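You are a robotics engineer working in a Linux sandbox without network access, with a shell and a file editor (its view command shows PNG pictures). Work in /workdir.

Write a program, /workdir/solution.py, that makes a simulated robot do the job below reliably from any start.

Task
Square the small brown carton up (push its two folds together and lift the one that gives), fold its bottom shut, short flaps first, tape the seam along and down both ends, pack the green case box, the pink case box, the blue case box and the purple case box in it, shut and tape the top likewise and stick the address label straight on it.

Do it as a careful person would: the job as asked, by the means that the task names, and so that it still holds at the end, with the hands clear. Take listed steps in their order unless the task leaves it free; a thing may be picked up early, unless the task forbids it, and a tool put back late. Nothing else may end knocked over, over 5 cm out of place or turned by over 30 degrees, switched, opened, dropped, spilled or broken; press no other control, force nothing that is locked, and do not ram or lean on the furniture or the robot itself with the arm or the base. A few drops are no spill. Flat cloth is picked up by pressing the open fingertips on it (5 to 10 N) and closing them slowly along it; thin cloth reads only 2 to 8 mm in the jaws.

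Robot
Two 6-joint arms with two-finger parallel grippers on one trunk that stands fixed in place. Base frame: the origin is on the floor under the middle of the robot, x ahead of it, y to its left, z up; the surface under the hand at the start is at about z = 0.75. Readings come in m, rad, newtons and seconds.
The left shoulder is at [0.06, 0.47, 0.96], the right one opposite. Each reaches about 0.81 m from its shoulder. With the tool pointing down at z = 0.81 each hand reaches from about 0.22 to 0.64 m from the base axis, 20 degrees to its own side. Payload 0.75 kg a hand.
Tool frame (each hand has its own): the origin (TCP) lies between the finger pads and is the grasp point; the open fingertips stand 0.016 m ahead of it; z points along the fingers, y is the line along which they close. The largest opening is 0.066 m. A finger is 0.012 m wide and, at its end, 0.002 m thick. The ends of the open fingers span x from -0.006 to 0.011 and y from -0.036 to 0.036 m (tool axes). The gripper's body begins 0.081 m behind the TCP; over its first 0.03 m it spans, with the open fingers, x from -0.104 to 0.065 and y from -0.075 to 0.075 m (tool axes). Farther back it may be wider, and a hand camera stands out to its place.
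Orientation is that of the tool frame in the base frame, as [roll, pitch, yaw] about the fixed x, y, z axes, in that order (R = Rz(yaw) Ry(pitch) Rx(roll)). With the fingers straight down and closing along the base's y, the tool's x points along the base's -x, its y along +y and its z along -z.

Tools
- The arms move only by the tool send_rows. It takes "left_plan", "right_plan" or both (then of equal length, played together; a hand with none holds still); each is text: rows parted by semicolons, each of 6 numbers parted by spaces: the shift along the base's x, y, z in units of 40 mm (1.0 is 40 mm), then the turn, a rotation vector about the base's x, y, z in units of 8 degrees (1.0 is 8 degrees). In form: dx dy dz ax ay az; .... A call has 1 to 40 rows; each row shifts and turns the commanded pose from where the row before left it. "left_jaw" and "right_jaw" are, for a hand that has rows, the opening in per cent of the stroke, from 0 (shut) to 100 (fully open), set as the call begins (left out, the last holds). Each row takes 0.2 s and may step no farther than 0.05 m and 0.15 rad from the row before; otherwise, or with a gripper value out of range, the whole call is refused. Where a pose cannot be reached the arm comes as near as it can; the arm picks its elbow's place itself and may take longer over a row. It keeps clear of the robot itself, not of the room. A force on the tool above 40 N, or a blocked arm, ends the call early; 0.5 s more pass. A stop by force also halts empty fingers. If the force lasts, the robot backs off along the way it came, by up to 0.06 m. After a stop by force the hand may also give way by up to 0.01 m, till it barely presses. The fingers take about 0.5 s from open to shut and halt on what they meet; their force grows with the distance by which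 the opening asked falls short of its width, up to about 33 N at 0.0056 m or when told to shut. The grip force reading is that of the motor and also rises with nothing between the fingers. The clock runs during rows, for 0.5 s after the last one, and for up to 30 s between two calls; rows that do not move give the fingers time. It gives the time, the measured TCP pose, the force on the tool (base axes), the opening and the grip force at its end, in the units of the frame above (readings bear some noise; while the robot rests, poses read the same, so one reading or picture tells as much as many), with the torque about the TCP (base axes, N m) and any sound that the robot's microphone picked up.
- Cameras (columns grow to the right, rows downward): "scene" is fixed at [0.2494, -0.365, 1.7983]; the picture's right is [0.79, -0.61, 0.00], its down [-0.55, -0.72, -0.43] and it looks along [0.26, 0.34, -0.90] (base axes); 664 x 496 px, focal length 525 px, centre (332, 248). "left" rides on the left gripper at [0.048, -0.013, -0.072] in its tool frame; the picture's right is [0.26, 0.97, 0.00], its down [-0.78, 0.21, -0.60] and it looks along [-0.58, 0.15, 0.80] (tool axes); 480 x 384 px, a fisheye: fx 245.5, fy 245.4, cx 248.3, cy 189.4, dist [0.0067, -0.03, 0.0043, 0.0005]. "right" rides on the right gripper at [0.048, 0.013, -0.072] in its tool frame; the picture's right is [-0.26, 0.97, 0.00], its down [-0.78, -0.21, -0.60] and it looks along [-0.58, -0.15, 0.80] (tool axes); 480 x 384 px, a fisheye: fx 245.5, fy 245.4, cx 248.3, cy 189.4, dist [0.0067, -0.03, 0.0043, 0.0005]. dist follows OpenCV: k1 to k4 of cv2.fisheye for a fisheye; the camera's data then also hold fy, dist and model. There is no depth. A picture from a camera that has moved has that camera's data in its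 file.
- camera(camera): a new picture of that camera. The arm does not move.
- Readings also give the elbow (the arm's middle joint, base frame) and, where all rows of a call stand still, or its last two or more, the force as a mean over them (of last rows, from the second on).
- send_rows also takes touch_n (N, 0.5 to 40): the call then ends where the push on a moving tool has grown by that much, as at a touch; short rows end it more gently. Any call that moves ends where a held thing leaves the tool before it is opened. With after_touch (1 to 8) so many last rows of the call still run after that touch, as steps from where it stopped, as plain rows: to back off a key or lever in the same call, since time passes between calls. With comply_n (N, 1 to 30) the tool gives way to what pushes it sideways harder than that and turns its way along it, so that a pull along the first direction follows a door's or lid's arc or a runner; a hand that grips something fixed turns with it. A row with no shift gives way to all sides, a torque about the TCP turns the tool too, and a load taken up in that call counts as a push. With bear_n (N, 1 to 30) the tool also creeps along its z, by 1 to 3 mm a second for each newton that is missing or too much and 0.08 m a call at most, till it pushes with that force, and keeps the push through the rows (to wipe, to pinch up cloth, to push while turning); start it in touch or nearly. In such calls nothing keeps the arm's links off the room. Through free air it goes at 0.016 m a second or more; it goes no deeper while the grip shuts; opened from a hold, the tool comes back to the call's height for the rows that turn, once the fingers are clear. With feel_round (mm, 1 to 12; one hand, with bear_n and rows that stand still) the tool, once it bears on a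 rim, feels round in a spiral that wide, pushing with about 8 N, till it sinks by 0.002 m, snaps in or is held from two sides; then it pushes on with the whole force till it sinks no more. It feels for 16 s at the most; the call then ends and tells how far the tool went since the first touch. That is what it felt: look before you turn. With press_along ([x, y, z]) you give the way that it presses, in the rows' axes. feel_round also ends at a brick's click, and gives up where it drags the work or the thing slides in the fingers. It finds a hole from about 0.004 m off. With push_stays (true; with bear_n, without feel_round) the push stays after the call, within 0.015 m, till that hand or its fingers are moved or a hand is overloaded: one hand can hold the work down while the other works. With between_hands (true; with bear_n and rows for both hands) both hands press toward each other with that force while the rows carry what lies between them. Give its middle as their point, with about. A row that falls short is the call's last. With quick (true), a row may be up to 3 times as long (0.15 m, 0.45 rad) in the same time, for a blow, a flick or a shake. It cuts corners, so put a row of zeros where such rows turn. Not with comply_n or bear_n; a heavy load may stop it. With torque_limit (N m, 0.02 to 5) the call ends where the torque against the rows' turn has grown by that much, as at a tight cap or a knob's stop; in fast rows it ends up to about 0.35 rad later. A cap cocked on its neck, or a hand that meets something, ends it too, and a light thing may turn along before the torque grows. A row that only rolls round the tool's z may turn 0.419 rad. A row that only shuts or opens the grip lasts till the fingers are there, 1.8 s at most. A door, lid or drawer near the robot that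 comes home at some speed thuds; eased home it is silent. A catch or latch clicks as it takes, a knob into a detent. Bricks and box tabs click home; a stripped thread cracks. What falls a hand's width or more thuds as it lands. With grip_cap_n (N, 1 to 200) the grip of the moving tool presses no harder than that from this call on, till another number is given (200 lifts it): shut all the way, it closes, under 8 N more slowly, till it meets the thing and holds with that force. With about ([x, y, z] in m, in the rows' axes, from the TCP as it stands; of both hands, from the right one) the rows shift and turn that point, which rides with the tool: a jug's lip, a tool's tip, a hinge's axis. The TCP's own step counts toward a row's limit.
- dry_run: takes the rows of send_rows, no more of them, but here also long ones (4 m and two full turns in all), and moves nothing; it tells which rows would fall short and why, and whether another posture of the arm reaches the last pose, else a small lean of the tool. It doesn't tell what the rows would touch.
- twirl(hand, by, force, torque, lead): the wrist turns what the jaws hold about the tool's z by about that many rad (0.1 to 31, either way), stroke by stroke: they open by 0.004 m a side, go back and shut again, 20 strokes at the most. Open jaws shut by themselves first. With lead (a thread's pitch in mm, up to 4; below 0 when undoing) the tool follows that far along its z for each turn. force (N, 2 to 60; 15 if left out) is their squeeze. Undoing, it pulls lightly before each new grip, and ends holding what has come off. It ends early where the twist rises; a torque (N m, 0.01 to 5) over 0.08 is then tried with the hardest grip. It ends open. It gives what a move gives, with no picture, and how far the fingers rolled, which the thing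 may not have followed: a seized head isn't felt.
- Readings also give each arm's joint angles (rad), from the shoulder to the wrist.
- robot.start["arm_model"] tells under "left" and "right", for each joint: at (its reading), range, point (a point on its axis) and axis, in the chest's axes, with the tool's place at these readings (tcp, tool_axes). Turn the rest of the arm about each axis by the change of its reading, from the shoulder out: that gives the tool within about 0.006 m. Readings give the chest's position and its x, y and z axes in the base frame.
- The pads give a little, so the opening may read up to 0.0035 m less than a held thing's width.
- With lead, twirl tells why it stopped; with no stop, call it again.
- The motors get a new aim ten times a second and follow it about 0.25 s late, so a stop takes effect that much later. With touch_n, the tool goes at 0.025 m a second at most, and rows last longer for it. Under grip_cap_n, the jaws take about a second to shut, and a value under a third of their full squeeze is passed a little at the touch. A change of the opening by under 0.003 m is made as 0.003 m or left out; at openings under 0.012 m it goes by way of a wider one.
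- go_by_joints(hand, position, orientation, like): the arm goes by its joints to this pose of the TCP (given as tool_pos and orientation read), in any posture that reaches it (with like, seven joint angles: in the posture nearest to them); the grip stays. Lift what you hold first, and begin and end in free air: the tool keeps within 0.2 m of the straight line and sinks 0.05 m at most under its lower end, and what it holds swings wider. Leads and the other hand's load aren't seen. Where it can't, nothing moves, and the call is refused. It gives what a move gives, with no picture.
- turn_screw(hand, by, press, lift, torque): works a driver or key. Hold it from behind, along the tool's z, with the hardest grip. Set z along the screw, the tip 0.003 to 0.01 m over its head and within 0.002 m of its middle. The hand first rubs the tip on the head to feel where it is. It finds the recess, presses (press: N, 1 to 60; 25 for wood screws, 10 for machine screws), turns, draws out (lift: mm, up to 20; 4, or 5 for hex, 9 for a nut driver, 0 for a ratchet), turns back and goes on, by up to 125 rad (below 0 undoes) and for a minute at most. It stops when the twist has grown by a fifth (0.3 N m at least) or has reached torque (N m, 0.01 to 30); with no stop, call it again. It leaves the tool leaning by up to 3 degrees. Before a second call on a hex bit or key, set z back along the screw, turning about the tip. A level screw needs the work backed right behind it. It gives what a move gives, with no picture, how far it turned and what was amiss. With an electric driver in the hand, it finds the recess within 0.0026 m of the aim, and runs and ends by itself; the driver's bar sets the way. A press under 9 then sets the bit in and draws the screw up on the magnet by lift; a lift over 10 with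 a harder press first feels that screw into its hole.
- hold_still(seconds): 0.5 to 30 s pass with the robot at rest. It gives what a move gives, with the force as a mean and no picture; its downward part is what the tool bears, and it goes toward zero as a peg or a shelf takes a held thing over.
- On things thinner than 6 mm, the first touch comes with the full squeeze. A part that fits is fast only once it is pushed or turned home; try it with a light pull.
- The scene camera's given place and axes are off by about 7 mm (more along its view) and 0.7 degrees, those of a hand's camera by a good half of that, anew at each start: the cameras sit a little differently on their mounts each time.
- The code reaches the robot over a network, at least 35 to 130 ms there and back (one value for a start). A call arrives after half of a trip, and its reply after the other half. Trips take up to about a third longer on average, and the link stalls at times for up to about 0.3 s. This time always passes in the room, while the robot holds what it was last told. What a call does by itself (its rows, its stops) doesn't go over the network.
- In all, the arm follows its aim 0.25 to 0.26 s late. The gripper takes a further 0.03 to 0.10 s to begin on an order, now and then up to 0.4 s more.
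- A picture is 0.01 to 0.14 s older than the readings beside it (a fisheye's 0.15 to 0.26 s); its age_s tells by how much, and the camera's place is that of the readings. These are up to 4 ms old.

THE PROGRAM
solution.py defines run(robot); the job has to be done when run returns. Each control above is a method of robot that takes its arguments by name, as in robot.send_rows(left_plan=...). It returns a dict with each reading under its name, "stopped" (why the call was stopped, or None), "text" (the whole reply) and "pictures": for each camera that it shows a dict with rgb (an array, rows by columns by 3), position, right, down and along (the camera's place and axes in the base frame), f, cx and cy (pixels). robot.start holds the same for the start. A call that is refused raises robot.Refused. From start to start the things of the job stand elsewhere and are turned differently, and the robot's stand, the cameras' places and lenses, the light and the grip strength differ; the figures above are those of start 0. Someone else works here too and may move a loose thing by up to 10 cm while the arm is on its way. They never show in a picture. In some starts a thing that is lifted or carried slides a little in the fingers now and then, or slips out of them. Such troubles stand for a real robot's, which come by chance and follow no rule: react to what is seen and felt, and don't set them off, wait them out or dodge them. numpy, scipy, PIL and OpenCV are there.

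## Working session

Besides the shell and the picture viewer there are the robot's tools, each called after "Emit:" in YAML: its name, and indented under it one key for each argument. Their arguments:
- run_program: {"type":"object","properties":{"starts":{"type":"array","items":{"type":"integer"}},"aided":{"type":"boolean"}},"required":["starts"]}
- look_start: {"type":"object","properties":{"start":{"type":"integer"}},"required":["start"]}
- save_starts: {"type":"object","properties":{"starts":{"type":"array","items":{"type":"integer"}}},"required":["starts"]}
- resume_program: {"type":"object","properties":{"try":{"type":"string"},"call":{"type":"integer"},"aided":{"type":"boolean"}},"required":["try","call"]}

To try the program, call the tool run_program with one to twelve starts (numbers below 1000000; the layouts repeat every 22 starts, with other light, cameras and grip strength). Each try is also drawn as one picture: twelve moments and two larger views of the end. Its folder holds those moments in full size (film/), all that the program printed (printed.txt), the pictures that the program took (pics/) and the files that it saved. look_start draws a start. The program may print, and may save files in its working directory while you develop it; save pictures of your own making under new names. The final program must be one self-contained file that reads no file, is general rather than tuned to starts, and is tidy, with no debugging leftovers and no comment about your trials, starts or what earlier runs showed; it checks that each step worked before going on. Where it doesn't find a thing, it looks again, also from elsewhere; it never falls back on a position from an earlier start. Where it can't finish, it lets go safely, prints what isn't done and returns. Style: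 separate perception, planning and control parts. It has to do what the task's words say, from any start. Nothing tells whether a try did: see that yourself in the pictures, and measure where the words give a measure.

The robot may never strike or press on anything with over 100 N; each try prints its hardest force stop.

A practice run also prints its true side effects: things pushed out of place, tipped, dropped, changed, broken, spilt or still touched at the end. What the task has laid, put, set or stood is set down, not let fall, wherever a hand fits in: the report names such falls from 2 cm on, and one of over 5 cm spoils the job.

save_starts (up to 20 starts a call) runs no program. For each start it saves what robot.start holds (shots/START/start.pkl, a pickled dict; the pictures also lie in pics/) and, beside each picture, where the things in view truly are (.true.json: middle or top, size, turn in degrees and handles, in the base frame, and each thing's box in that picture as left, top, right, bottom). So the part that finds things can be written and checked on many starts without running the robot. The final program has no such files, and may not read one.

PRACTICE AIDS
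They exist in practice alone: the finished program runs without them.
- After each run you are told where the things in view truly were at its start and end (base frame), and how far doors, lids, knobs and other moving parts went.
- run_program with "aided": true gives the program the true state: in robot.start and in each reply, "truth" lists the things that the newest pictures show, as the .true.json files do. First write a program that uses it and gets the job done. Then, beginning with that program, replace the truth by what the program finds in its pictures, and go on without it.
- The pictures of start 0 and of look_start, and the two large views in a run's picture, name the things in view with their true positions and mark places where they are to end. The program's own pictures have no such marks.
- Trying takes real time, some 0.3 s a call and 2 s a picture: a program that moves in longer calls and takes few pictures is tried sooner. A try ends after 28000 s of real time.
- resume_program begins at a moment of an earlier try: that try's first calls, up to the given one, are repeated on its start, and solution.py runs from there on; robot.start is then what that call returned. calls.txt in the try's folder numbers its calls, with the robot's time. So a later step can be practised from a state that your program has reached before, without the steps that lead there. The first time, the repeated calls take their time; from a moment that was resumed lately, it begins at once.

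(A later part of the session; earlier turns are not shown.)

```bash
cd /workdir && cat final/f_looking.py final/g_boxes.py
```

```text
# ======================================================================================
# Looking about
# ======================================================================================

PARKED = {'left': np.array([-0.05, -0.6, 1.8, 0, 1.7, 0]), 'right': np.array([-0.15, -0.6, 1.8, 0, 1.7, 0])}
# Views over the table: x and y of the spot looked at, then the camera's distance, bearing, elevation and roll.
ROUND = {'left': [(0.46, 0.22, 0.40, 150, 70, 0), (0.60, 0.10, 0.42, 160, 48, 25), (0.42, -0.04, 0.40, 95, 48, -30),
                  (0.42, 0.14, 0.36, 70, 66, -35), (0.46, 0.06, 0.38, 175, 58, 45)],
         'right': [(0.50, -0.48, 0.42, 180, 68, 0), (0.60, -0.16, 0.42, 200, 48, -25), (0.42, -0.04, 0.40, 265, 48, 30),
                   (0.44, -0.24, 0.36, 290, 66, 35), (0.48, -0.40, 0.38, 160, 58, -45)]}
LYING_DOUBT = np.array([0.004, 0.004, 0, 3, 0, 0])


class Scout:
    """Takes the pictures that keep the estimate up to date. `lying` names the things that lie on the table."""

    def __init__(self, body):
        self.body, self.world, self.lying, self.view = body, body.world, set(BUILD), None
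        self.surveyed = False

    def look(self, camera, sought=None):
        """Takes in a picture, looks in it for things that aren't where they were, and gives the verdicts."""
        self.view = self.body.view(camera)
        verdict = self.world.learn(self.view)
        lost = [name for name in sorted(self.lying)
                if name not in self.world or (verdict[name] is False and (camera == 'scene' or name == sought))]
        if (camera == 'scene' or any(verdict.values())) and sum(self.world.find(self.view, name) for name in lost):
            verdict = self.world.learn(self.view)
        if verdict.get('gun') and not self.surveyed:
            self.world.wall = self.world['gun'][1] - WALL_BEYOND_GUN
        return verdict

    def park(self, *hands):
        for arm in (self.body.arms[hand] for hand in hands):
            rest = PARKED[arm.hand] if arm.load is None else arm.load.rest
            if rest is not None and np.abs(arm.goal - rest).max() > 0.01:
                self.body.travel(arm.hand, rest)

    def look_from(self, hand, x, y, distance, bearing, elevation, roll, height=TABLE, sought=None):
        def make(more, steeper):
            return [looking(hand, np.array([x, y, height]), distance + more, bearing, elevation + steeper, roll)]

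        options = [(10 * more + 0.02 * abs(steeper), more, steeper) for more in (0, 0.04, 0.09) for steeper in (0, -10, 10)]
        try:
            self.body.approach(hand, make, options, WIDE, least=0.03)
        except NoRoom:
            return {}
        self.body.move(rest=0.4, jaws={hand: WIDE})
        return self.look(hand, sought)

    def survey(self):
        """Finds all things, and learns from them how the cameras and the joints are off."""
        self.park(*HANDS)
        self.look('scene')
        for _ in range(2):
            for hand in HANDS:
                for spot in ROUND[hand]:
                    self.look_from(hand, *spot)
                self.park(hand)
            self.look('scene')
            missing = [name for name in BUILD if name not in self.world]
            if not missing and max(self.world.unsure(hand) for hand in HANDS) < 1.0:
                break
        if missing:
            raise Trouble('not found: ' + ', '.join(missing))
        self.surveyed = True

    def sees(self, name, doubt, *cameras):
        """Doubts a thing's numbers anew and tells whether any of the cameras finds it there."""
        self.world.expect(name, self.world[name], doubt)
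        return any([self.look(camera, name).get(name) for camera in cameras])

    def locate(self, name, doubt=LYING_DOUBT):
        """Makes sure where a thing is: from above, then with free hands out of the way, then with their cameras."""
        if self.sees(name, doubt, 'scene'):
            return
        self.park(*HANDS)
        if self.sees(name, 2.5 * np.array(doubt), 'scene'):
            return
        self.search(name)

    def search(self, name):
        """Has the free hands' cameras look all over the table for a thing."""
        for hand in [hand for hand in HANDS if self.body.arms[hand].load is None]:
            seen = any(self.look_from(hand, *spot, sought=name).get(name) for spot in ROUND[hand])
            self.park(hand)
            if seen and self.look('scene').get(name) is not False:
                return
        raise Trouble(f'the {name} is not to be seen')

    def examine(self, doubt):
        """Finds the carton from above, and then has each free hand look at it from its own side."""
        self.locate('carton', np.maximum(doubt, carton_doubt(place=0.025, yaw=6)))
        for hand in HANDS:
            if self.body.arms[hand].load is None:
                x, y, height = Carton(self.world['carton']).middle
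                self.look_from(hand, x, y, 0.34, 118 * SIDE[hand], 38, 0, height + 0.03)


    def take_stock(self):
        """After trouble: finds the things on the table again, and measures the carton anew."""
        self.park(*HANDS)
        if not self.surveyed:
            return
        self.look('scene')
        for name in sorted(self.lying - set(self.world.things)):
            self.search(name)
        flat = Carton(self.world['carton']).shear < -45
        self.examine(carton_doubt(place=0.012, yaw=4, shear=5, upper=8 * (not flat)))

# ======================================================================================
# The steps: moving the boxes
# ======================================================================================

BOX_GRIP, BOX_WEIGHT = 12, 0.8
GAP_UNDER_BOX = 0.008
PACKING_TILT = 19
FLAT_THICKNESS = 0.008
HELD_DOUBT = (0.005, 0.001, 0.005, 2.5, 7, 2.5)
LEANS = (0, -15, 15, -30, 30, -45, 45, -55, 55)
CARRYING_LAZINESS = 0.6


def box_grip(lean, flip, skew=0):
    """The tool's pose in a box's frame: the jaws close on its long sides, a little above its middle."""
    return with_tip((0, 0, 0.002), rx(skew) @ ry(lean) @ frame(-Z, flip * Y))


def backed(pose, back, up=0.0):
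    return shifted(pose, Z * up - pose[1][:, 2] * back)


def corners(shape):
    p = shape.panels
    return np.concatenate([p[:, 0] + a * p[:, 1] + b * p[:, 2] for a in (0, 0.25, 0.5, 0.75, 1) for b in (0, 0.5, 1)])


class Skill:
    """What the steps have in common."""

    def __init__(self, body, scout):
        self.body, self.scout, self.world, self.arms = body, scout, body.world, body.arms

    @property
    def carton(self):
        return Carton(self.world['carton'])

    @property
    def doubt(self):
        """How far the standing carton's numbers may be off."""
        upper = self.carton.upper
        return carton_doubt(place=0.008, yaw=3, shear=4 if upper.max() < 45 else 1.5, upper=2 * (upper.min() < 85))

    def refine(self, doubt, *cameras):
        """With the hands near it: makes sure that the carton is still there, and takes up its place more closely."""
        before = self.carton
        if not self.scout.sees('carton', doubt, *cameras) or norm(self.carton.middle - before.middle) > 0.014:
            raise Trouble('the carton is not where it was')

    def confirm(self):
        """Makes sure, as far as the arms let it be seen from above, that the carton has not been moved."""
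        trial = copy.deepcopy(self.world)
        trial.expect('carton', trial['carton'], carton_doubt(place=0.006, yaw=2))
        if trial.learn(self.body.view('scene'))['carton'] is False or norm(trial['carton'][:2] - self.carton.middle[:2]) > 0.009:
            raise Trouble('the carton is not where it was')

    def holding(self, hand, pose):
        """The tool's pose at which the held thing has that pose."""
        return compose(pose, inverse(self.arms[hand].load.pose))

    def _lost(self, hand):
        """Tells whether the load has left the fingers; if so, it is to be looked for on the table."""
        arm = self.arms[hand]
        if arm.load is None or arm.load.name == 'label' or arm.gap > 0.015:
            return False
        self.scout.lying.add(arm.load.name)
        self.world.fallen.add(arm.load.name)
        arm.load = None
        return True

    def _check_grip(self, hand):
        if self._lost(hand):
            raise Trouble(f'the {hand} hand has lost what it held')

    def check_load(self, hand, camera=None, doubt=HELD_DOUBT, backdrop=None):
        """Makes sure that the hand still holds its load. Takes up how that lies in the fingers, and tells whether it could."""
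        self.body.move(**{hand: []}, rest=0.4)
        self._check_grip(hand)
        arm = self.arms[hand]
        load = arm.load
        pose = fit_held(self.body.view(camera or hand), load.shape, compose(arm.pose, load.pose), inverse(load.pose)[0], doubt, backdrop)
        if pose is not None:
            load.pose = compose(inverse(arm.pose), pose)
        return pose is not None

    def back_off(self, hand):
        """Ends any push, lets go of what is no load, and draws the hand back by the clearest of a few ways."""
        body, arm = self.body, self.arms[hand]
        body.move(**{hand: []}, rest=1.0)
        self._lost(hand)
        if np.abs(arm.joints - PARKED[hand]).max() < 0.2:
            return
        arm.goal, arm.trim = arm.joints, np.zeros(6)
        body.move(0.03, **{hand: arm.goal}, jaws={hand: max(arm.opening, min(arm.gap + 0.014, WIDE))} if arm.load is None else {}, rest=0.4)
        room, here = body.room(hand), arm.wanted
        ways = [nearest(hand, backed(here, back, up), arm.goal) for back, up in ((0.05, 0.01), (0.04, 0.03), (0.02, 0.05), (0, 0.06))]
        ways = [q for q in ways if q is not None and np.abs(q - arm.goal).max() < 0.8]
        if ways:
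            body.move(0.03, **{hand: max(ways, key=lambda q: room.clearance(q) + room.clearance((q + arm.goal) / 2))})

    def drag(self, hand, name, spot, goal, force, opening):
        """Presses the fingertips on a spot of a thing's top and slides it to the goal (x, y, yaw). They grip the
        better, the steeper they stand."""
        now = self.world[name]
        middle, swing = np.r_[now[:2], 0], goal[2] - now[3]

        def make(bearing, pitch, roll, push=0):
            axes = pointing(rz(bearing) @ X, pitch, roll)
            path = [with_tip(middle + share * np.r_[goal[:2] - now[:2], 0] + rz(share * swing) @ (spot - middle),
                             rz(share * swing) @ axes) for share in (0, 0.5, 1)]
            way = np.r_[unit(goal[:2] - now[:2]) * 0.3, -1]
            on = [(*shifted(pose, Z * (0.004 + 0.005 * cos(pitch))), push * (way if k else -Z)) for k, pose in enumerate(path)]
            return [shifted(path[0], Z * 0.04), shifted(path[0], Z * 0.015), *on, shifted(path[-1], Z * 0.04)]

        options = [((90 - pitch) / 15, bearing, pitch, roll) for bearing in range(-90, 91, 15)
                   for pitch in (88, 78, 68, 60, 53, 46) for roll in (0, 180)]
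        arguments = self.body.approach(hand, make, options, opening, without=[name])
        poses = make(*arguments, force)
        self.body.move(**{hand: poses[1]})
        self.body.settle(hand)
        self.body.move(0.03, **{hand: poses[2]}, rest=0.4)
        self.body.move(0.04, 15, **{hand: poses[3:5]}, rest=0.4)
        self.body.move(0.04, **{hand: [(*self.arms[hand].pose, -0.5 * force * Z), shifted(self.arms[hand].pose, Z * 0.05)]})
        now[[0, 1, 3]] = goal
        return now


class Boxes(Skill):
    """Picks boxes up and sets them down."""

    def __init__(self, body, scout):
        super().__init__(body, scout)
        self.packed, self.widths, self.awkward = [], {}, set()

    def _to_box(self, colour, lean, flip, skew):
        grip = compose(rigid_pose(self.world[colour]), box_grip(lean, flip, skew))
        return [backed(grip, 0.03, 0.025), backed(grip, 0.005, 0.022), grip, shifted(grip, Z * 0.06)]

    @staticmethod
    def _to_place(held, numbers):
        down = compose(rigid_pose(numbers), inverse(held))
        return [shifted(down, Z * 0.06), shifted(down, Z * GAP_UNDER_BOX)]

    def _grips_to(self, hand, colour, places):
        """The grips by which the hand can take the box up and set it down at one of the places. Those cost
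        least that need little turning of the joints in between, which keeps the box low and steady."""
        room, grips = self.body.room(hand, [colour, OTHER[hand]], WIDE), []
        for lean, flip in itertools.product(LEANS, (1, -1)):
            with contextlib.suppress(NoRoom):
                skews = [(abs(lean) / 90 + abs(skew) / 15, lean, flip, skew) for skew in (0, -9, 9)]
                grip, q, cost = choose(room, functools.partial(self._to_box, colour), skews, PARKED[hand], 0.002)
                setting_down = functools.partial(self._to_place, inverse(box_grip(lean, flip)))
                grips.append((cost + choose(room, setting_down, places, q, 0.005, laziness=CARRYING_LAZINESS)[2], *grip))
        return grips

    def pick(self, hand, colour, grips):
        """Takes the box up by one of those grips; tells whether it lay there and is held now."""
        body, arm = self.body, self.arms[hand]
        before = self.world[colour]
        grip = body.approach(hand, functools.partial(self._to_box, colour), grips, WIDE, 0.002, without=[colour])
        body.settle(hand, within=0.003, tries=1)
        if not self.scout.sees(colour, LYING_DOUBT, hand, 'scene'):
            self.scout.locate(colour)
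            return False
        if norm(self.world[colour][:2] - before[:2]) > 0.015 or abs(wrap(self.world[colour][3] - before[3])) > 10:
            return False
        poses = self._to_box(colour, *grip)
        body.move(**{hand: poses[1]})
        body.settle(hand)
        body.move(0.04, **{hand: poses[2]})
        body.settle(hand, within=0.003, tries=1)
        body.move(jaws={hand: 0}, grip=BOX_GRIP, rest=1.2)
        if abs(arm.gap - before[6]) > 0.005:
            body.move(jaws={hand: WIDE}, rest=0.6)
            body.move(**{hand: poses[3]})
            self.world.forget(colour)
            self.world.fallen.add(colour)
            raise Trouble(f'the {colour} box was not gripped')
        held = compose(inverse(arm.pose), rigid_pose(self.world[colour]))
        arm.load = Load(colour, (held[0] * [1, 0, 1], box_grip(*grip[:2])[1].T), Shape.block((0, 0, 0), box_size(before[6]), colour),
                        box_balls(before[6]), BOX_WEIGHT)
        self.widths[colour] = before[6]
        self.world.forget(colour)
        self.scout.lying.discard(colour)
        body.move(**{hand: poses[3]})
        return True

    def put(self, hand, places):
        """Sets the held box on the table at the best of the places, each a cost and the box's numbers."""
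        body, arm = self.body, self.arms[hand]
        make = functools.partial(self._to_place, arm.load.pose)
        (numbers,), q, _ = choose(body.room(hand, opening=WIDE), make, places, arm.goal, 0.002, laziness=CARRYING_LAZINESS)
        body.travel(hand, q)
        above, near = make(numbers)
        body.move(**{hand: near})
        body.settle(hand, within=0.003, tries=1)
        body.move(0.03, **{hand: shifted(near, -Z * (GAP_UNDER_BOX + 0.002))})
        body.move(jaws={hand: WIDE}, rest=0.6)
        self.world.expect(arm.load.name, numbers, LYING_DOUBT)
        self.scout.lying.add(arm.load.name)
        arm.load = None
        body.move(**{hand: above})

    def _places(self, hand, colour):
        """Free places for a box: aside for the left hand, and between the hands for the right one.
        The flat carton serves as a place, too."""
        if hand == 'left':
            spots = [(4 * abs(x - 0.4) + 3 * y, x, y) for x in (0.33, 0.40, 0.47, 0.54) for y in (0.44, 0.50, 0.56, 0.62)]
        else:
            spots = [(6 * abs(y - 0.02), x, y) for x in (0.34, 0.38, 0.42) for y in np.arange(-0.04, 0.13, 0.03)]
        others = [name for name in self.world.things if name not in (colour, 'carton')]
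        width = self.world[colour][6] if colour in self.world else self.widths[colour]
        shape, card, places = Shape.joined([self.world.shape(name) for name in others]), self.world.shape('carton'), []
        for (cost, x, y), swing in itertools.product(spots, (0, -15, 15) if hand == 'left' else range(-90, 90, 15)):
            box = resting_box(x, y, heading([x, y, 0] - shoulder('left')) + swing, width)
            points = corners(BUILD[colour](box))
            to_card = card.distance(points[points[:, 2] < TABLE + 0.001] + Z * FLAT_THICKNESS)
            if (shape.distance(points).min() > 0.018 and all(norm(self.world[name][:2] - [x, y]) > 0.115 for name in others)
                    and (to_card.min() > 0.018 or to_card.max() < 0.006)):
                box[2] += FLAT_THICKNESS * (to_card.max() < 0.006)
                places += [(cost + abs(swing) / 60, box + [0, 0, 0, half, 0, 0, 0]) for half in (0, 180)]
        return places

    def _draw_near(self, colour):
        """Slides a box that no hand can grip toward a shoulder and away from other things, as far as there is room."""
        now, tried = self.world[colour], []
        others = Shape.joined([self.world.shape(name) for name in self.world.things if name != colour])
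        points, axes = corners(self.world.shape(colour)), rigid_pose(now)[1]
        for hand, bearing in itertools.product(HANDS, range(-100, 101, 20)):
            away = (now[:3] - shoulder(hand)) * [1, 1, 0]
            way = -rz(bearing) @ unit(away)
            spot = now[:3] + Z * (now[2] - TABLE) + axes[:, 0] * 0.025 * (way @ axes[:, 0])
            for length in np.arange(0.02, 0.17, 0.02):
                gap, line = others.distance(points + way * length).min(), away + way * length
                if gap < min(0.012, others.distance(points).min()) or now[0] + way[0] * length < 0.35:
                    break
                reach = norm(line) - 0.1 * abs(cos(now[3] - heading(line))) ** 3
                cost = max(reach, 0.53) + 0.1 * length + 0.5 * norm(away) + max(0, 0.05 - gap)
                tried.append((cost, hand, spot, np.r_[(now[:3] + way * length)[:2], now[3]]))
        self.scout.park(*HANDS)
        for _, hand, spot, goal in sorted(tried, key=lambda t: t[0])[:30]:
            with contextlib.suppress(NoRoom):
                self.world.expect(colour, self.drag(hand, colour, spot, goal, 5, 0), 3 * LYING_DOUBT)
                self.scout.park(hand)
                return self.scout.locate(colour, 3 * LYING_DOUBT)
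        raise Trouble(f'the {colour} box cannot be reached')

    def in_way(self, depth=1.0):
        """The boxes on the table, less far ahead than `depth`, that don't lie ready at the left side yet."""
        boxes = {colour: self.world[colour] for colour in COLOURS if colour in self.world}
        return sorted((colour for colour, box in boxes.items() if box[0] < depth and (box[1] < 0.39 or box[4] or colour in self.awkward)),
                      key=lambda colour: -boxes[colour][1])

    def clear_away(self, colours):
        """Brings one of those boxes a stage nearer to its place at the left side."""
        for hand, colour in itertools.product(HANDS, colours):
            places = self._places(hand, colour)
            grips = self._grips_to(hand, colour, places)
            if grips:
                self.scout.park(OTHER[hand])
                if self.pick(hand, colour, grips):
                    self.put(hand, places)
                    self.awkward.discard(colour)
                    self.scout.look('scene')
                return
        self._draw_near(colours[0])

    def set_down_held(self):
        for hand, arm in self.arms.items():
            if arm.load is not None and arm.load.name in COLOURS:
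                self.put(hand, self._places(hand, arm.load.name))

    def _into_slot(self, slot, width, held, half):
        """The way down into a corner of the carton. The box is tilted so that the hand stays between the flaps."""
        carton, poses = self.carton, []
        height = TABLE + 2 * CARD + box_size(width) @ [0, sin(PACKING_TILT), cos(PACKING_TILT)] / 2
        for along, near, up, tilt in ((0.04, 0.02, 0.20, 0.3), (0.058, 0.032, 0.125, 1), (0.058, 0.030, 0.075, 1),
                                      (0.058, 0.028, 0.04, 1), (0.058, 0.032, GAP_UNDER_BOX, 1)):
            middle = np.r_[carton.at(along * slot[0], near * slot[1], 0)[:2], height + up]
            axes = rz(carton.yaw + 90) @ rx(PACKING_TILT * tilt * slot[1]) @ rz(half)
            poses.append(compose((middle, axes), inverse(held)))
        return poses

    def pack(self, colour):
        """Sets a box into the next corner of the open carton."""
        body, arm, ways = self.body, self.arms['left'], [(0, 0), (0, 180)]
        slot = ((-1, -1), (-1, 1), (1, -1), (1, 1))[len(self.packed)]
        width = self.world[colour][6]
        room = Room('left', hand_balls('left', width + 0.008), [self.carton.shape], self.world.wall)

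        def fitting(lean):
            make = functools.partial(self._into_slot, slot, width, inverse(box_grip(lean, 1)))
            try:
                return choose(room, make, ways, PARKED['left'], 0, 0.008)[2]
            except NoRoom:
                return np.inf

        costs = {lean: fitting(lean) + abs(lean) / 60 for lean in range(-30, 31, 6)}
        grips = [(cost, lean * flip, flip, 0) for lean, cost in costs.items() if cost < np.inf for flip in (1, -1)]
        if not grips:
            raise NoRoom('the left hand finds no way into the carton')
        try:
            if not self.pick('left', colour, grips):
                return
        except NoRoom:
            return self.awkward.add(colour)
        self.scout.locate('carton', STANDING_DOUBT * carton_doubt(place=1, yaw=1))
        room = body.room('left', COLOURS, width + 0.002)
        (half,), q, _ = choose(room, functools.partial(self._into_slot, slot, width, arm.load.pose), ways, arm.goal, -0.003, 0.008)
        body.travel('left', q)
        self.check_load('left')
        self.confirm()
        poses = self._into_slot(slot, width, arm.load.pose, half)
        body.move(left=poses[:2])
        body.settle('left')
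        body.move(0.04, left=poses[2:])
        body.settle('left', within=0.003, tries=1)
        body.move(0.02, left=shifted(poses[-1], -Z * (GAP_UNDER_BOX + 0.001)))
        self._check_grip('left')
        body.move(jaws={'left': width + 0.010}, rest=0.8)
        arm.load = None
        self.packed.append(colour)
        body.move(0.05, left=poses[::-1])
```

```bash
cd /workdir && cat final/h_erecting.py final/i_folding.py
```

```text
# ======================================================================================
# The steps: squaring the carton up, standing it on end, sliding it and turning it over
# ======================================================================================

FOLDING_STATION = (0.415, -0.10, 0.0)
PACKING_STATION = (0.405, 0.05, 0.0)
TAPING_STATION = (0.435, -0.16, 55.0)
CORNER_JAWS = 0.040
FLAT_DOUBT = carton_doubt(place=0.004, yaw=1.5)
TUBE_DOUBT = carton_doubt(place=0.012, yaw=4, shear=6, upper=2, lower=2)
STANDING_DOUBT = carton_doubt(place=0.012, yaw=4, shear=3, upper=2, lower=2)


class Erecting(Skill):
    """Brings the carton into shape and into place."""

    def room_for(self, cartons):
        """How near the other things come to the carton in any of those states."""
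        others = Shape.joined([self.world.shape(name) for name in self.scout.lying - {'carton'}])
        return min(others.distance(corners(carton.shape)).min() for carton in cartons)

    @staticmethod
    def opened(flat, angle, shift=0.0):
        """The lying carton with its end walls at that angle to the table, the wall under it shifted along."""
        slide = flat.along * (HALF_WIDTH * (-sin(flat.shear) - cos(angle)) + shift)
        return flat.but(place=(flat.middle + slide)[:2], shear=angle - 90)

    def _shift(self, flat):
        """How far the carton is slid along as it opens, for the right hand to reach over it."""
        return min(0.0, -0.14 - self.opened(flat, 90).middle[1])

    def _squaring_cost(self, flat):
        states = [flat] + [self.opened(flat, angle, self._shift(flat)) for angle in (60, 90, 135)]
        right_tip = flat.middle - flat.along * 0.23
        gun = self.world.shape('gun').distance(right_tip[None] + Z * 0.02)[0]
        return (max(0, 1 - self.room_for(states) / 0.025) * 4 + max(0, 1 - gun / 0.05) * 4 + abs(flat.yaw) / 12
                + abs(flat.middle[0] - 0.42) / 0.04 + max(0, abs(flat.middle[1] + 0.19) - 0.04) / 0.04)

    def better_place(self):
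        """The flat carton where both hands reach it and it has room to open, unless it lies about as well now."""
        flat = self.carton
        goals = [flat.but(place=(x, y), yaw=0) for x in (0.385, 0.40, 0.42) for y in np.arange(-0.28, -0.05, 0.03)]
        goal = min(goals, key=lambda g: self._squaring_cost(g) + 3 * norm(g.middle - flat.middle))
        return goal if self._squaring_cost(flat) > self._squaring_cost(goal) + 0.8 and norm(goal.middle - flat.middle) > 0.01 else None

    def place_flat(self):
        self.scout.park('left')
        self.scout.locate('carton', FLAT_DOUBT)
        flat, goal = self.carton, self.better_place()
        if goal:
            spot = np.r_[(flat.middle - flat.along * 0.02)[:2], TABLE + 2 * CARD]
            self.world.expect('carton', self.drag('right', 'carton', spot, np.r_[goal.middle[:2], 0], 9, 0.05), FLAT_DOUBT)
            self.scout.park('right')
            self.scout.locate('carton', FLAT_DOUBT * 4)

    def square(self):
        """The left fingers stop the fold that lies on the table while the right ones push the other fold toward
        it and lift it. The walls are then bent well past upright, so that they spring back to square."""
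        body, flat = self.body, self.carton
        shift, along = self._shift(flat), flat.along

        def foot(offset):
            return np.r_[self.opened(self.carton, 90).middle[:2], TABLE] + along * offset

        def stop(lean, moved=0.0, height=0.0):
            axes = frame(-flat.up * 0.18 - along * sin(lean) - Z * cos(lean), -flat.up)
            return with_tip(foot(HALF_LENGTH + 0.006 + moved + felt['left']) + Z * height, axes)

        def lifter(angle, lean, moved=0.0, height=0.0, contact=0.011):
            fold = foot(moved + felt['right'] - HALF_LENGTH - 0.17 * cos(angle)) + Z * (0.005 + 0.17 * sin(angle) + height)
            axes = frame(along * sin(lean) - Z * cos(lean) - flat.up * np.interp(angle, (25, 90), (0, 0.25)), flat.up)
            return fold - axes @ [-0.006 - 0.287 * contact, 0, TIP - contact], axes

        def both(angle, force, lean=5, share=0.0, stop_lean=24, stop_press=10.0, press=0.0, height=0.0):
            left = (*stop(stop_lean, shift * share, 0.003 * (share > 0)), -along * force - Z * stop_press)
            return left, (*lifter(angle, lean, shift * share, height), along * force - Z * press)

        def go(*steps, speed=0.05):
            body.move(speed, 25, left=[left for left, _ in steps], right=[right for _, right in steps])

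        def outside(height):
            return {'left': stop(24, 0.008, height), 'right': lifter(2, 5, -0.008, height)}

        felt = dict.fromkeys(HANDS, 0.0)
        for hand in HANDS:
            body.approach(hand, lambda: [outside(0.05)[hand], outside(0.015)[hand]], [(0,)], 0)
        self.refine(FLAT_DOUBT, 'left', 'right', 'scene')
        body.move(**outside(0.012))
        body.settle(*HANDS)
        body.move(0.02, **{hand: (*pose, -2 * Z) for hand, pose in outside(0).items()})
        go(both(2, 7, stop_press=2, press=2), speed=0.02)
        felt = {hand: (arm.pose[0] - arm.wanted[0]) @ along for hand, arm in self.arms.items()}
        go(both(2, 12, press=1), both(5, 16), both(9, 18), both(14, 20), both(20, 20), both(27, 14), speed=0.035)
        go(both(38, 9, stop_press=4))
        if (self.arms['right'].pose[0] - self.arms['right'].wanted[0]) @ along > 0.006:
            raise Trouble('the fold did not give')
        go(both(45, 7, 0, 0.45, stop_press=0), both(55, 6, -8, 1, 30, 0), both(65, 5, -18, 1, 36, 0, 2),
           both(74, 4, -25, 1, 44, 0, 4), both(80, 3, -30, 1, 50, 0, 6, -0.002), both(88, 3, -32, 1, 50, 0, 10, -0.004))
        away = stop(50, shift + 0.03, 0.015)
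        body.move(left=[away, shifted(away, along * 0.09 + Z * 0.05)])
        over = [(*lifter(angle, -32, shift, -0.004), along * 3 - Z * 10) for angle in (97, 105, 113, 120, 128, 137)]
        body.move(0.04, right=over, rest=7)
        back = ((130, -30, 0), (118, -30, 0), (105, -28, 0), (95, -20, 0.002), (84, -10, 0.01))
        body.move(0.025, right=[lifter(angle, lean, shift, height) for angle, lean, height in back])
        body.move(right=shifted(self.arms['right'].wanted, -along * 0.04 + Z * 0.05))
        self.world.expect('carton', self.opened(self.carton, 90, shift).numbers, TUBE_DOUBT)
        self.scout.park(*HANDS)
        self.scout.locate('carton', TUBE_DOUBT)

    def stand_up(self):
        """Pinches the topmost bottom flap, lifts the carton by it and swings it upright about its far lower edge."""
        body, tube, arm = self.body, self.carton, self.arms['right']
        goal = self.station(tube.but(roll=0, shear=0), FOLDING_STATION)
        foot = goal.at(0, HALF_WIDTH + 0.002, -LONG_RIM - FLAP)
        to_pinch = np.array([0.174, 0, 0.105 + LONG_RIM + FLAP])

        def make(yaw, flip, last_bend):
            def hand(place, carton_yaw, roll, bend):
                return place, rz(carton_yaw) @ ry(roll + bend) @ rx(yaw) @ frame(-Z, flip * X)

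            start = self.carton.at(0, -0.087, 0.105)
            hanging = foot + rz(goal.yaw) @ ry(-38) @ to_pinch + Z * 0.012
            poses = [hand(start + (hanging - start) * [share, share, min(1, 1.2 * share)], tube.yaw + (goal.yaw - tube.yaw) * share,
                          52 * share - 90, 12 * (1 - share)) for share in np.linspace(0, 1, 5)]
            poses += [hand(foot + rz(goal.yaw) @ ry(38 * share - 38) @ (to_pinch - X * 0.05 * sin(last_bend * share)) - Z * 0.002,
                           goal.yaw, 38 * share - 38, -last_bend * share) for share in np.linspace(0, 1, 5)]
            return [backed(poses[0], 0.075), *poses, backed(poses[-1], 0.065)]

        options = [(abs(yaw - 25) / 40 + bend / 15, yaw, flip, bend) for yaw in (15, 25, 35, 45) for flip in (1, -1) for bend in (0, 8, 16)]
        arguments = body.approach('right', make, options, 0.046, without=['carton'])
        self.refine(TUBE_DOUBT / 3, 'right', 'scene')
        poses = make(*arguments)
        body.move(right=poses[:2])
        body.settle('right')
        body.move(jaws={'right': 0}, grip=10, rest=1.4)
        body.move(0.06, 17, right=poses[2:-1], rest=0.4)
        body.move(jaws={'right': 0.05}, rest=0.6)
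        body.move(right=poses[-1], grip=200)
        self.world.expect('carton', goal.numbers, STANDING_DOUBT)
        self.scout.park('right')
        self.scout.locate('carton', STANDING_DOUBT)

    def station(self, carton, wish):
        """The carton at that station (x, y, yaw), or as near to it as other things allow."""
        tried = [carton.but(place=(wish[0] + dx, wish[1] + dy), yaw=wish[2]) for dx in (0, -0.015) for dy in (0, -0.02, -0.04, 0.02, 0.04)]
        return min(tried, key=lambda c: max(0, 0.03 - self.room_for([c])) * 4 + norm(c.middle[:2] - wish[:2]))

    def stands_at(self, wish):
        now, goal = self.carton, self.station(self.carton, wish)
        return norm(goal.middle - now.middle) < 0.014 and abs(goal.yaw - now.yaw) < 5

    def slide(self, wish):
        """Takes the standing carton between both hands and slides it to the station."""
        self.scout.examine(self.doubt)
        if not self.stands_at(wish):
            self._slide(self.station(self.carton, wish))
            self.scout.examine(self.doubt)

    def _carry(self, goal, stages, holds, options, opening):
        """Both hands take the carton through the stages: each a share of the way to the goal, a lift, a gap between
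        fingers and card, and a squeeze. `holds(hand, carton, gap, *option)` gives a hand's pose and way of pushing."""
        body, chosen = self.body, {}

        def states(start):
            turned = np.r_[np.ones(5), np.zeros(9)] * (goal.numbers - start.numbers)
            return [Carton(start.numbers + turned * share).but(lift=lift) for share, lift, _, _ in stages]

        def way(hand, cartons, *option):
            held = [holds(hand, carton, gap, *option) for carton, (_, _, gap, _) in zip(cartons, stages)]
            return [(*pose, push * force) for (pose, push), (*_, force) in zip(held, stages)]

        cartons = states(self.carton)
        for hand in HANDS:
            make = functools.partial(way, hand, cartons)
            fit = clear_options(hand, make, options(hand), [carton.shape for carton in cartons], opening, 0.002, 0.02)
            chosen[hand] = body.approach(hand, make, fit, opening, without=['carton', OTHER[hand]])
        self.confirm()
        body.settle(*HANDS)
        ways = {hand: way(hand, states(self.carton), *chosen[hand]) for hand in HANDS}
        body.move(0.03, **{hand: poses[1] for hand, poses in ways.items()}, rest=0.4)
        body.move(0.04, 18, **{hand: poses[2:-2] for hand, poses in ways.items()})
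        body.move(0.02, **{hand: poses[-2:] for hand, poses in ways.items()})
        goal = goal if goal.roll == 0 else goal.but(roll=0, shear=-goal.shear, upper=goal.lower[[0, 3, 2, 1]], lower=90)
        self.world.expect('carton', goal.numbers, self.world.doubt('carton'))
        self.scout.park(*HANDS)

    @staticmethod
    def _clasp(hand, carton, gap, roll, pitch):
        """Both open fingertips on an end wall. They grip card only if they stand nearly square on it."""
        out = carton.along * SIDE[hand]
        axes = rz(carton.yaw) @ ry(carton.roll) @ pointing(-Y * SIDE[hand], pitch * cos(carton.roll), roll)
        to_open_end = 0.022 * (1 if carton.upper.sum() < carton.lower.sum() else -1)
        return with_tip(carton.at(SIDE[hand] * (HALF_LENGTH + CARD + gap), 0, to_open_end), axes), -out

    @staticmethod
    def _corner(hand, carton, gap, bearing, follow, pitch, roll):
        """The half-open jaws astride an upright corner: the left far one or the right near one."""
        normals = SIDE[hand] * np.array([carton.along, -carton.near])
        corner = carton.at(0, 0, 0.025 * (carton.lower.min() > 45)) + np.array([HALF_LENGTH + CARD, HALF_WIDTH + CARD]) @ normals
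        axes = pointing(rz(bearing + follow * carton.yaw) @ Y * -SIDE[hand], pitch, roll)
        for normal in normals:
            outer = np.sign(axes[:, 1] @ normal) * CORNER_JAWS / 2
            corner = corner + normal * (gap - min(axes @ [x, outer, 0] @ normal for x in (-0.006, 0.011)))
        return with_tip(corner, axes), level(carton.middle - corner)

    def _slide(self, goal):
        """A carton that is turned far is beyond a clasp and is taken by its corners, if flaps keep it square."""
        now = self.carton
        stages = [(0, 0, 0.018, 0), *[(share, 0, 0, 7) for share in (0, 0.25, 0.5, 0.75, 1, 1)], (1, 0, 0.018, 0)]
        loose = max(now.upper.max(), now.lower.max()) < 45
        if loose or max(abs(now.yaw), abs(goal.yaw)) < 20:
            try:
                return self._carry(goal, stages, self._clasp, lambda hand: [(0, roll, 7) for roll in (0, 30, -30)], WIDE)
            except NoRoom:
                if loose:
                    raise

        def options(hand):
            for option in itertools.product(range(-50, 11, 10), (1, 0.7), (25, 35, 45, 55), (0, 20, 40, 60)):
                across = [self._corner(hand, carton, 0, *option)[0][1][:, 1] @ carton.out[:2].T for carton in (now, goal)]
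                skew = max(abs(heading(v * np.sign(v[0])) - 45) for v in across)
                if skew < 24:
                    yield (skew / 20 + abs(option[3]) / 80 + (option[2] > 45) / 2, *option)

        self._carry(goal, stages, self._corner, options, CORNER_JAWS)

    def turn_over(self):
        """Clasps the end walls between both hands' open fingertips, lifts the carton and rolls it half round."""
        self.scout.examine(self.doubt)
        goal = self.station(self.carton, PACKING_STATION).but(roll=180)
        rolls = np.arange(0, 181, 15)
        high = math.hypot(LONG_RIM + FLAP, HALF_WIDTH + CARD) + 0.015
        lifts = [high + TABLE - self.carton.but(roll=roll).middle[2] for roll in rolls]
        stages = [(0, 0, 0.02, 0), (0, 0, 0, 9), *[(roll / 180, lift, 0, 9) for roll, lift in zip(rolls, lifts)],
                  (1, 0.008, 0, 9), (1, -0.002, 0, 9), (1, -0.002, 0.02, 0)]
        options = [(abs(pitch) / 10, roll, pitch) for roll in range(-180, 180, 30) for pitch in (0, 6)]
        self._carry(goal, stages, self._clasp, lambda hand: options, WIDE)
        self.scout.locate('carton', self.doubt)

# ======================================================================================
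# The steps: folding the flaps
# ======================================================================================

END_FLAP = {'left': LEFT, 'right': RIGHT}
FOLDED_DOUBT = carton_doubt(place=0.008, yaw=3, shear=2, upper=2)
SET_SHARE = 0.6
SETTING_TIME = 12


class Folding(Skill):
    """Creased card springs back, and the light carton slides from any push that nothing balances. So the flaps
    are bent in pairs or with the carton pressed down, and held until the creases have set."""

    def _inspect(self, expected, **more):
        """Takes the hands off and measures how the carton has come out."""
        self.world.expect('carton', expected.numbers, FOLDED_DOUBT)
        self.scout.park(*HANDS)
        self.scout.examine(FOLDED_DOUBT + carton_doubt(**more))

    def short_flaps(self, deepest):
        """Bends both short flaps far in at once, so that they come to rest nearly level."""
        body = self.body
        self.scout.examine(STANDING_DOUBT / 2)

        def push(hand, angle, gap=0.0, force=3.5):
            tip, normal = self.carton.on_flap(END_FLAP[hand], angle, 0.062, 0.0035 + gap)
            way = -level(self.carton.out[END_FLAP[hand]])
            return (*with_tip(tip, pointing(way, np.interp(angle, (0, 90, 140), (40, 48, 61)))), -normal * force * (gap == 0))

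        def both(*steps, speed=0.05, rest=0.0):
            body.move(speed, rest=rest, **{hand: [push(hand, *step) for step in steps] for hand in HANDS})

        first = self.carton.upper[[LEFT, RIGHT]].min()
        for hand in HANDS:
            body.approach(hand, lambda: [push(hand, first, 0.022), push(hand, deepest)], [(0,)], 0, without=['carton'])
        self.confirm()
        both((first, 0.012))
        body.settle(*HANDS)
        if first < 30:
            both((first, 0, 0), (15,), (30,), (45,), (60,), (45, 0, 1), (28, 0, 0), (45,))
        both(*[(angle,) for angle in np.linspace(max(first, 60), deepest, 6)], rest=0.4)
        body.wait(SETTING_TIME)
        both((deepest - 15, 0, 2), (100, 0, 1), (80, 0, 0), (60, 0.02), (40, 0.04))
        self._inspect(self.carton.but(short=SET_SHARE * deepest, shear=0), short=6)
        if self.carton.upper[[LEFT, RIGHT]].min() < SET_SHARE * deepest - 14:
            raise Trouble('the short flaps did not stay down')

    def _fork(self, inset, height, roll, opening=WIDE, force=0.0):
        """The left hand astride the near flap's end: one fingertip is over the short flap, the other outside."""
        carton = self.carton
        tip = carton.at(HALF_LENGTH - inset, HALF_WIDTH - 0.042 - roll * 4e-5, LONG_RIM + height)
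        return (*with_tip(tip, pointing(-carton.along, 30, -roll), opening / 2 + 0.001), -Z * force)

    def _thumb(self, height, force=0.0, inset=0.028):
        """The right fingertips over the short flap at their end."""
        carton = self.carton
        return (*with_tip(carton.at(inset - HALF_LENGTH, -0.025, LONG_RIM + height), pointing(carton.along, 34)), -Z * force)

    def bend_near_flap(self):
        """Both hands press the short flaps down while the left one rolls the near flap in over them."""
        body, fork, thumb = self.body, self._fork, self._thumb
        rolls = (35, 48, 60, 75, 90, 102)
        body.approach('right', lambda: [thumb(0.05), thumb(-0.008)], [(0,)], 0, without=['carton'])
        body.approach('left', lambda: [fork(-0.02, 0.06, 15), fork(0.028, 0, 25), *[fork(0.028, 0, roll) for roll in rolls],
                                       fork(-0.045, 0.02, 75)], [(0,)], WIDE, without=['carton'])
        self.confirm()
        body.move(left=[fork(-0.01, 0.05, 15), fork(0.022, 0.035, 15)], right=[thumb(0.04), thumb(0.035)])
        body.settle(*HANDS)
        body.move(0.04, left=[fork(0.028, 0.006, 20), fork(0.028, -0.004, 25, force=15)], right=[thumb(0.006), thumb(-0.007, 12)])
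        body.move(0.05, 20, left=[fork(0.028, -0.004, roll, force=15) for roll in rolls])
        for opening in (0.057, 0.048, 0.040):
            body.move(jaws={'left': opening}, left=fork(0.028, -0.004, rolls[-1], opening, 15), grip=200, rest=0.4)
        body.wait(8)
        body.move(right=thumb(-0.007, 16), left=fork(0.028, -0.002, 98, 0.040, 2))
        body.move(jaws={'left': WIDE}, left=fork(0.028, 0.005, 90), rest=0.4)
        body.move(left=[fork(0, 0.008, 82), fork(-0.045, 0.02, 75)])
        body.move(0.04, right=[thumb(-0.002), thumb(0.03, 0, 0.01), thumb(0.05, 0, -0.03)])
        self._inspect(self.carton.but(upper=[87, 39, 87, self.carton.upper[FAR]]), upper=[0, 6, 0, 0])
        if self.carton.upper[NEAR] < 26:
            raise Trouble('the near flap did not bend')

    def long_flaps(self):
        """The left hand shuts the near flap while the right one stops the carton by the far flap. Then the left
        hand presses the carton down while the right one shuts the far flap."""
        body, before, flaps = self.body, self.carton, {'left': NEAR, 'right': FAR}

        def way(hand, steps, yaw, pitch, roll):
            """Each step: the angles of the near and the far flap, the gap to them, and the pushes on them."""
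            poses, carton = [], self.carton
            for near, far, gap, *forces in steps:
                angle, force = (near, forces[0]) if hand == 'left' else (far, forces[1])
                tip, normal = carton.on_flap(flaps[hand], max(angle, carton.upper[flaps[hand]]), 0.055, 0.002 + gap)
                axes = pointing(rz(yaw) @ carton.along * -SIDE[hand], pitch, roll)
                balance = carton.near * forces[1] * cos(far) * (hand == 'left' and near == 90)
                poses.append((*with_tip(tip + carton.along * 0.006 * SIDE[hand], axes), -normal * force - balance))
            return poses

        def both(*steps):
            body.move(0.04, **{hand: way(hand, steps, *chosen[hand]) for hand in HANDS})

        options = {'left': [(0, yaw, pitch, roll) for yaw in (30, 45) for pitch in (42, 50) for roll in (70, -70)],
                   'right': [(abs(yaw - 10) / 30 + abs(pitch - 42) / 30, yaw, pitch, roll)
                             for yaw in (0, 10, 20) for pitch in (35, 42, 50) for roll in (0, 25)]}
        passed = [(*step, 0, 0) for step in ((0, 0, 0.035), (0, 0, 0), (90, 0, 0), (90, 25, 0), (90, 50, 0), (90, 90, 0), (50, 50, 0.02))]
        shapes = [before.but(long=np.maximum(step[:2], before.upper[[NEAR, FAR]])).shape for step in passed]
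        chosen = {}
        for hand in HANDS:
            make = functools.partial(way, hand, passed)
            fit = clear_options(hand, make, options[hand], shapes, 0, 0.006, 0.06)
            chosen[hand] = body.approach(hand, make, fit, 0, without=['carton'])
        self.confirm()
        both((0, 0, 0.018, 0, 0))
        body.settle(*HANDS)
        both((0, 0, 0, 0, 0), *[(angle, 2, 0, angle / 20, 1.5) for angle in range(50, 91, 10)], (90, 2, 0, 14, 1.5))
        both(*[(90, angle, 0, 14, 5.5) for angle in range(10, 91, 10)], (90, 90, 0, 8, 8))
        body.wait(SETTING_TIME)
        both(*[(angle, angle, gap, force, force)
               for angle, gap, force in ((90, 0, 5), (78, 0, 3), (66, 0, 1.5), (54, 0.002, 0), (48, 0.025, 0))])
        self._inspect(self.carton.but(short=88, long=SET_SHARE * 90), long=3)
        if self.carton.upper[[NEAR, FAR]].min() < 44:
            raise Trouble('the long flaps did not stay down')
```

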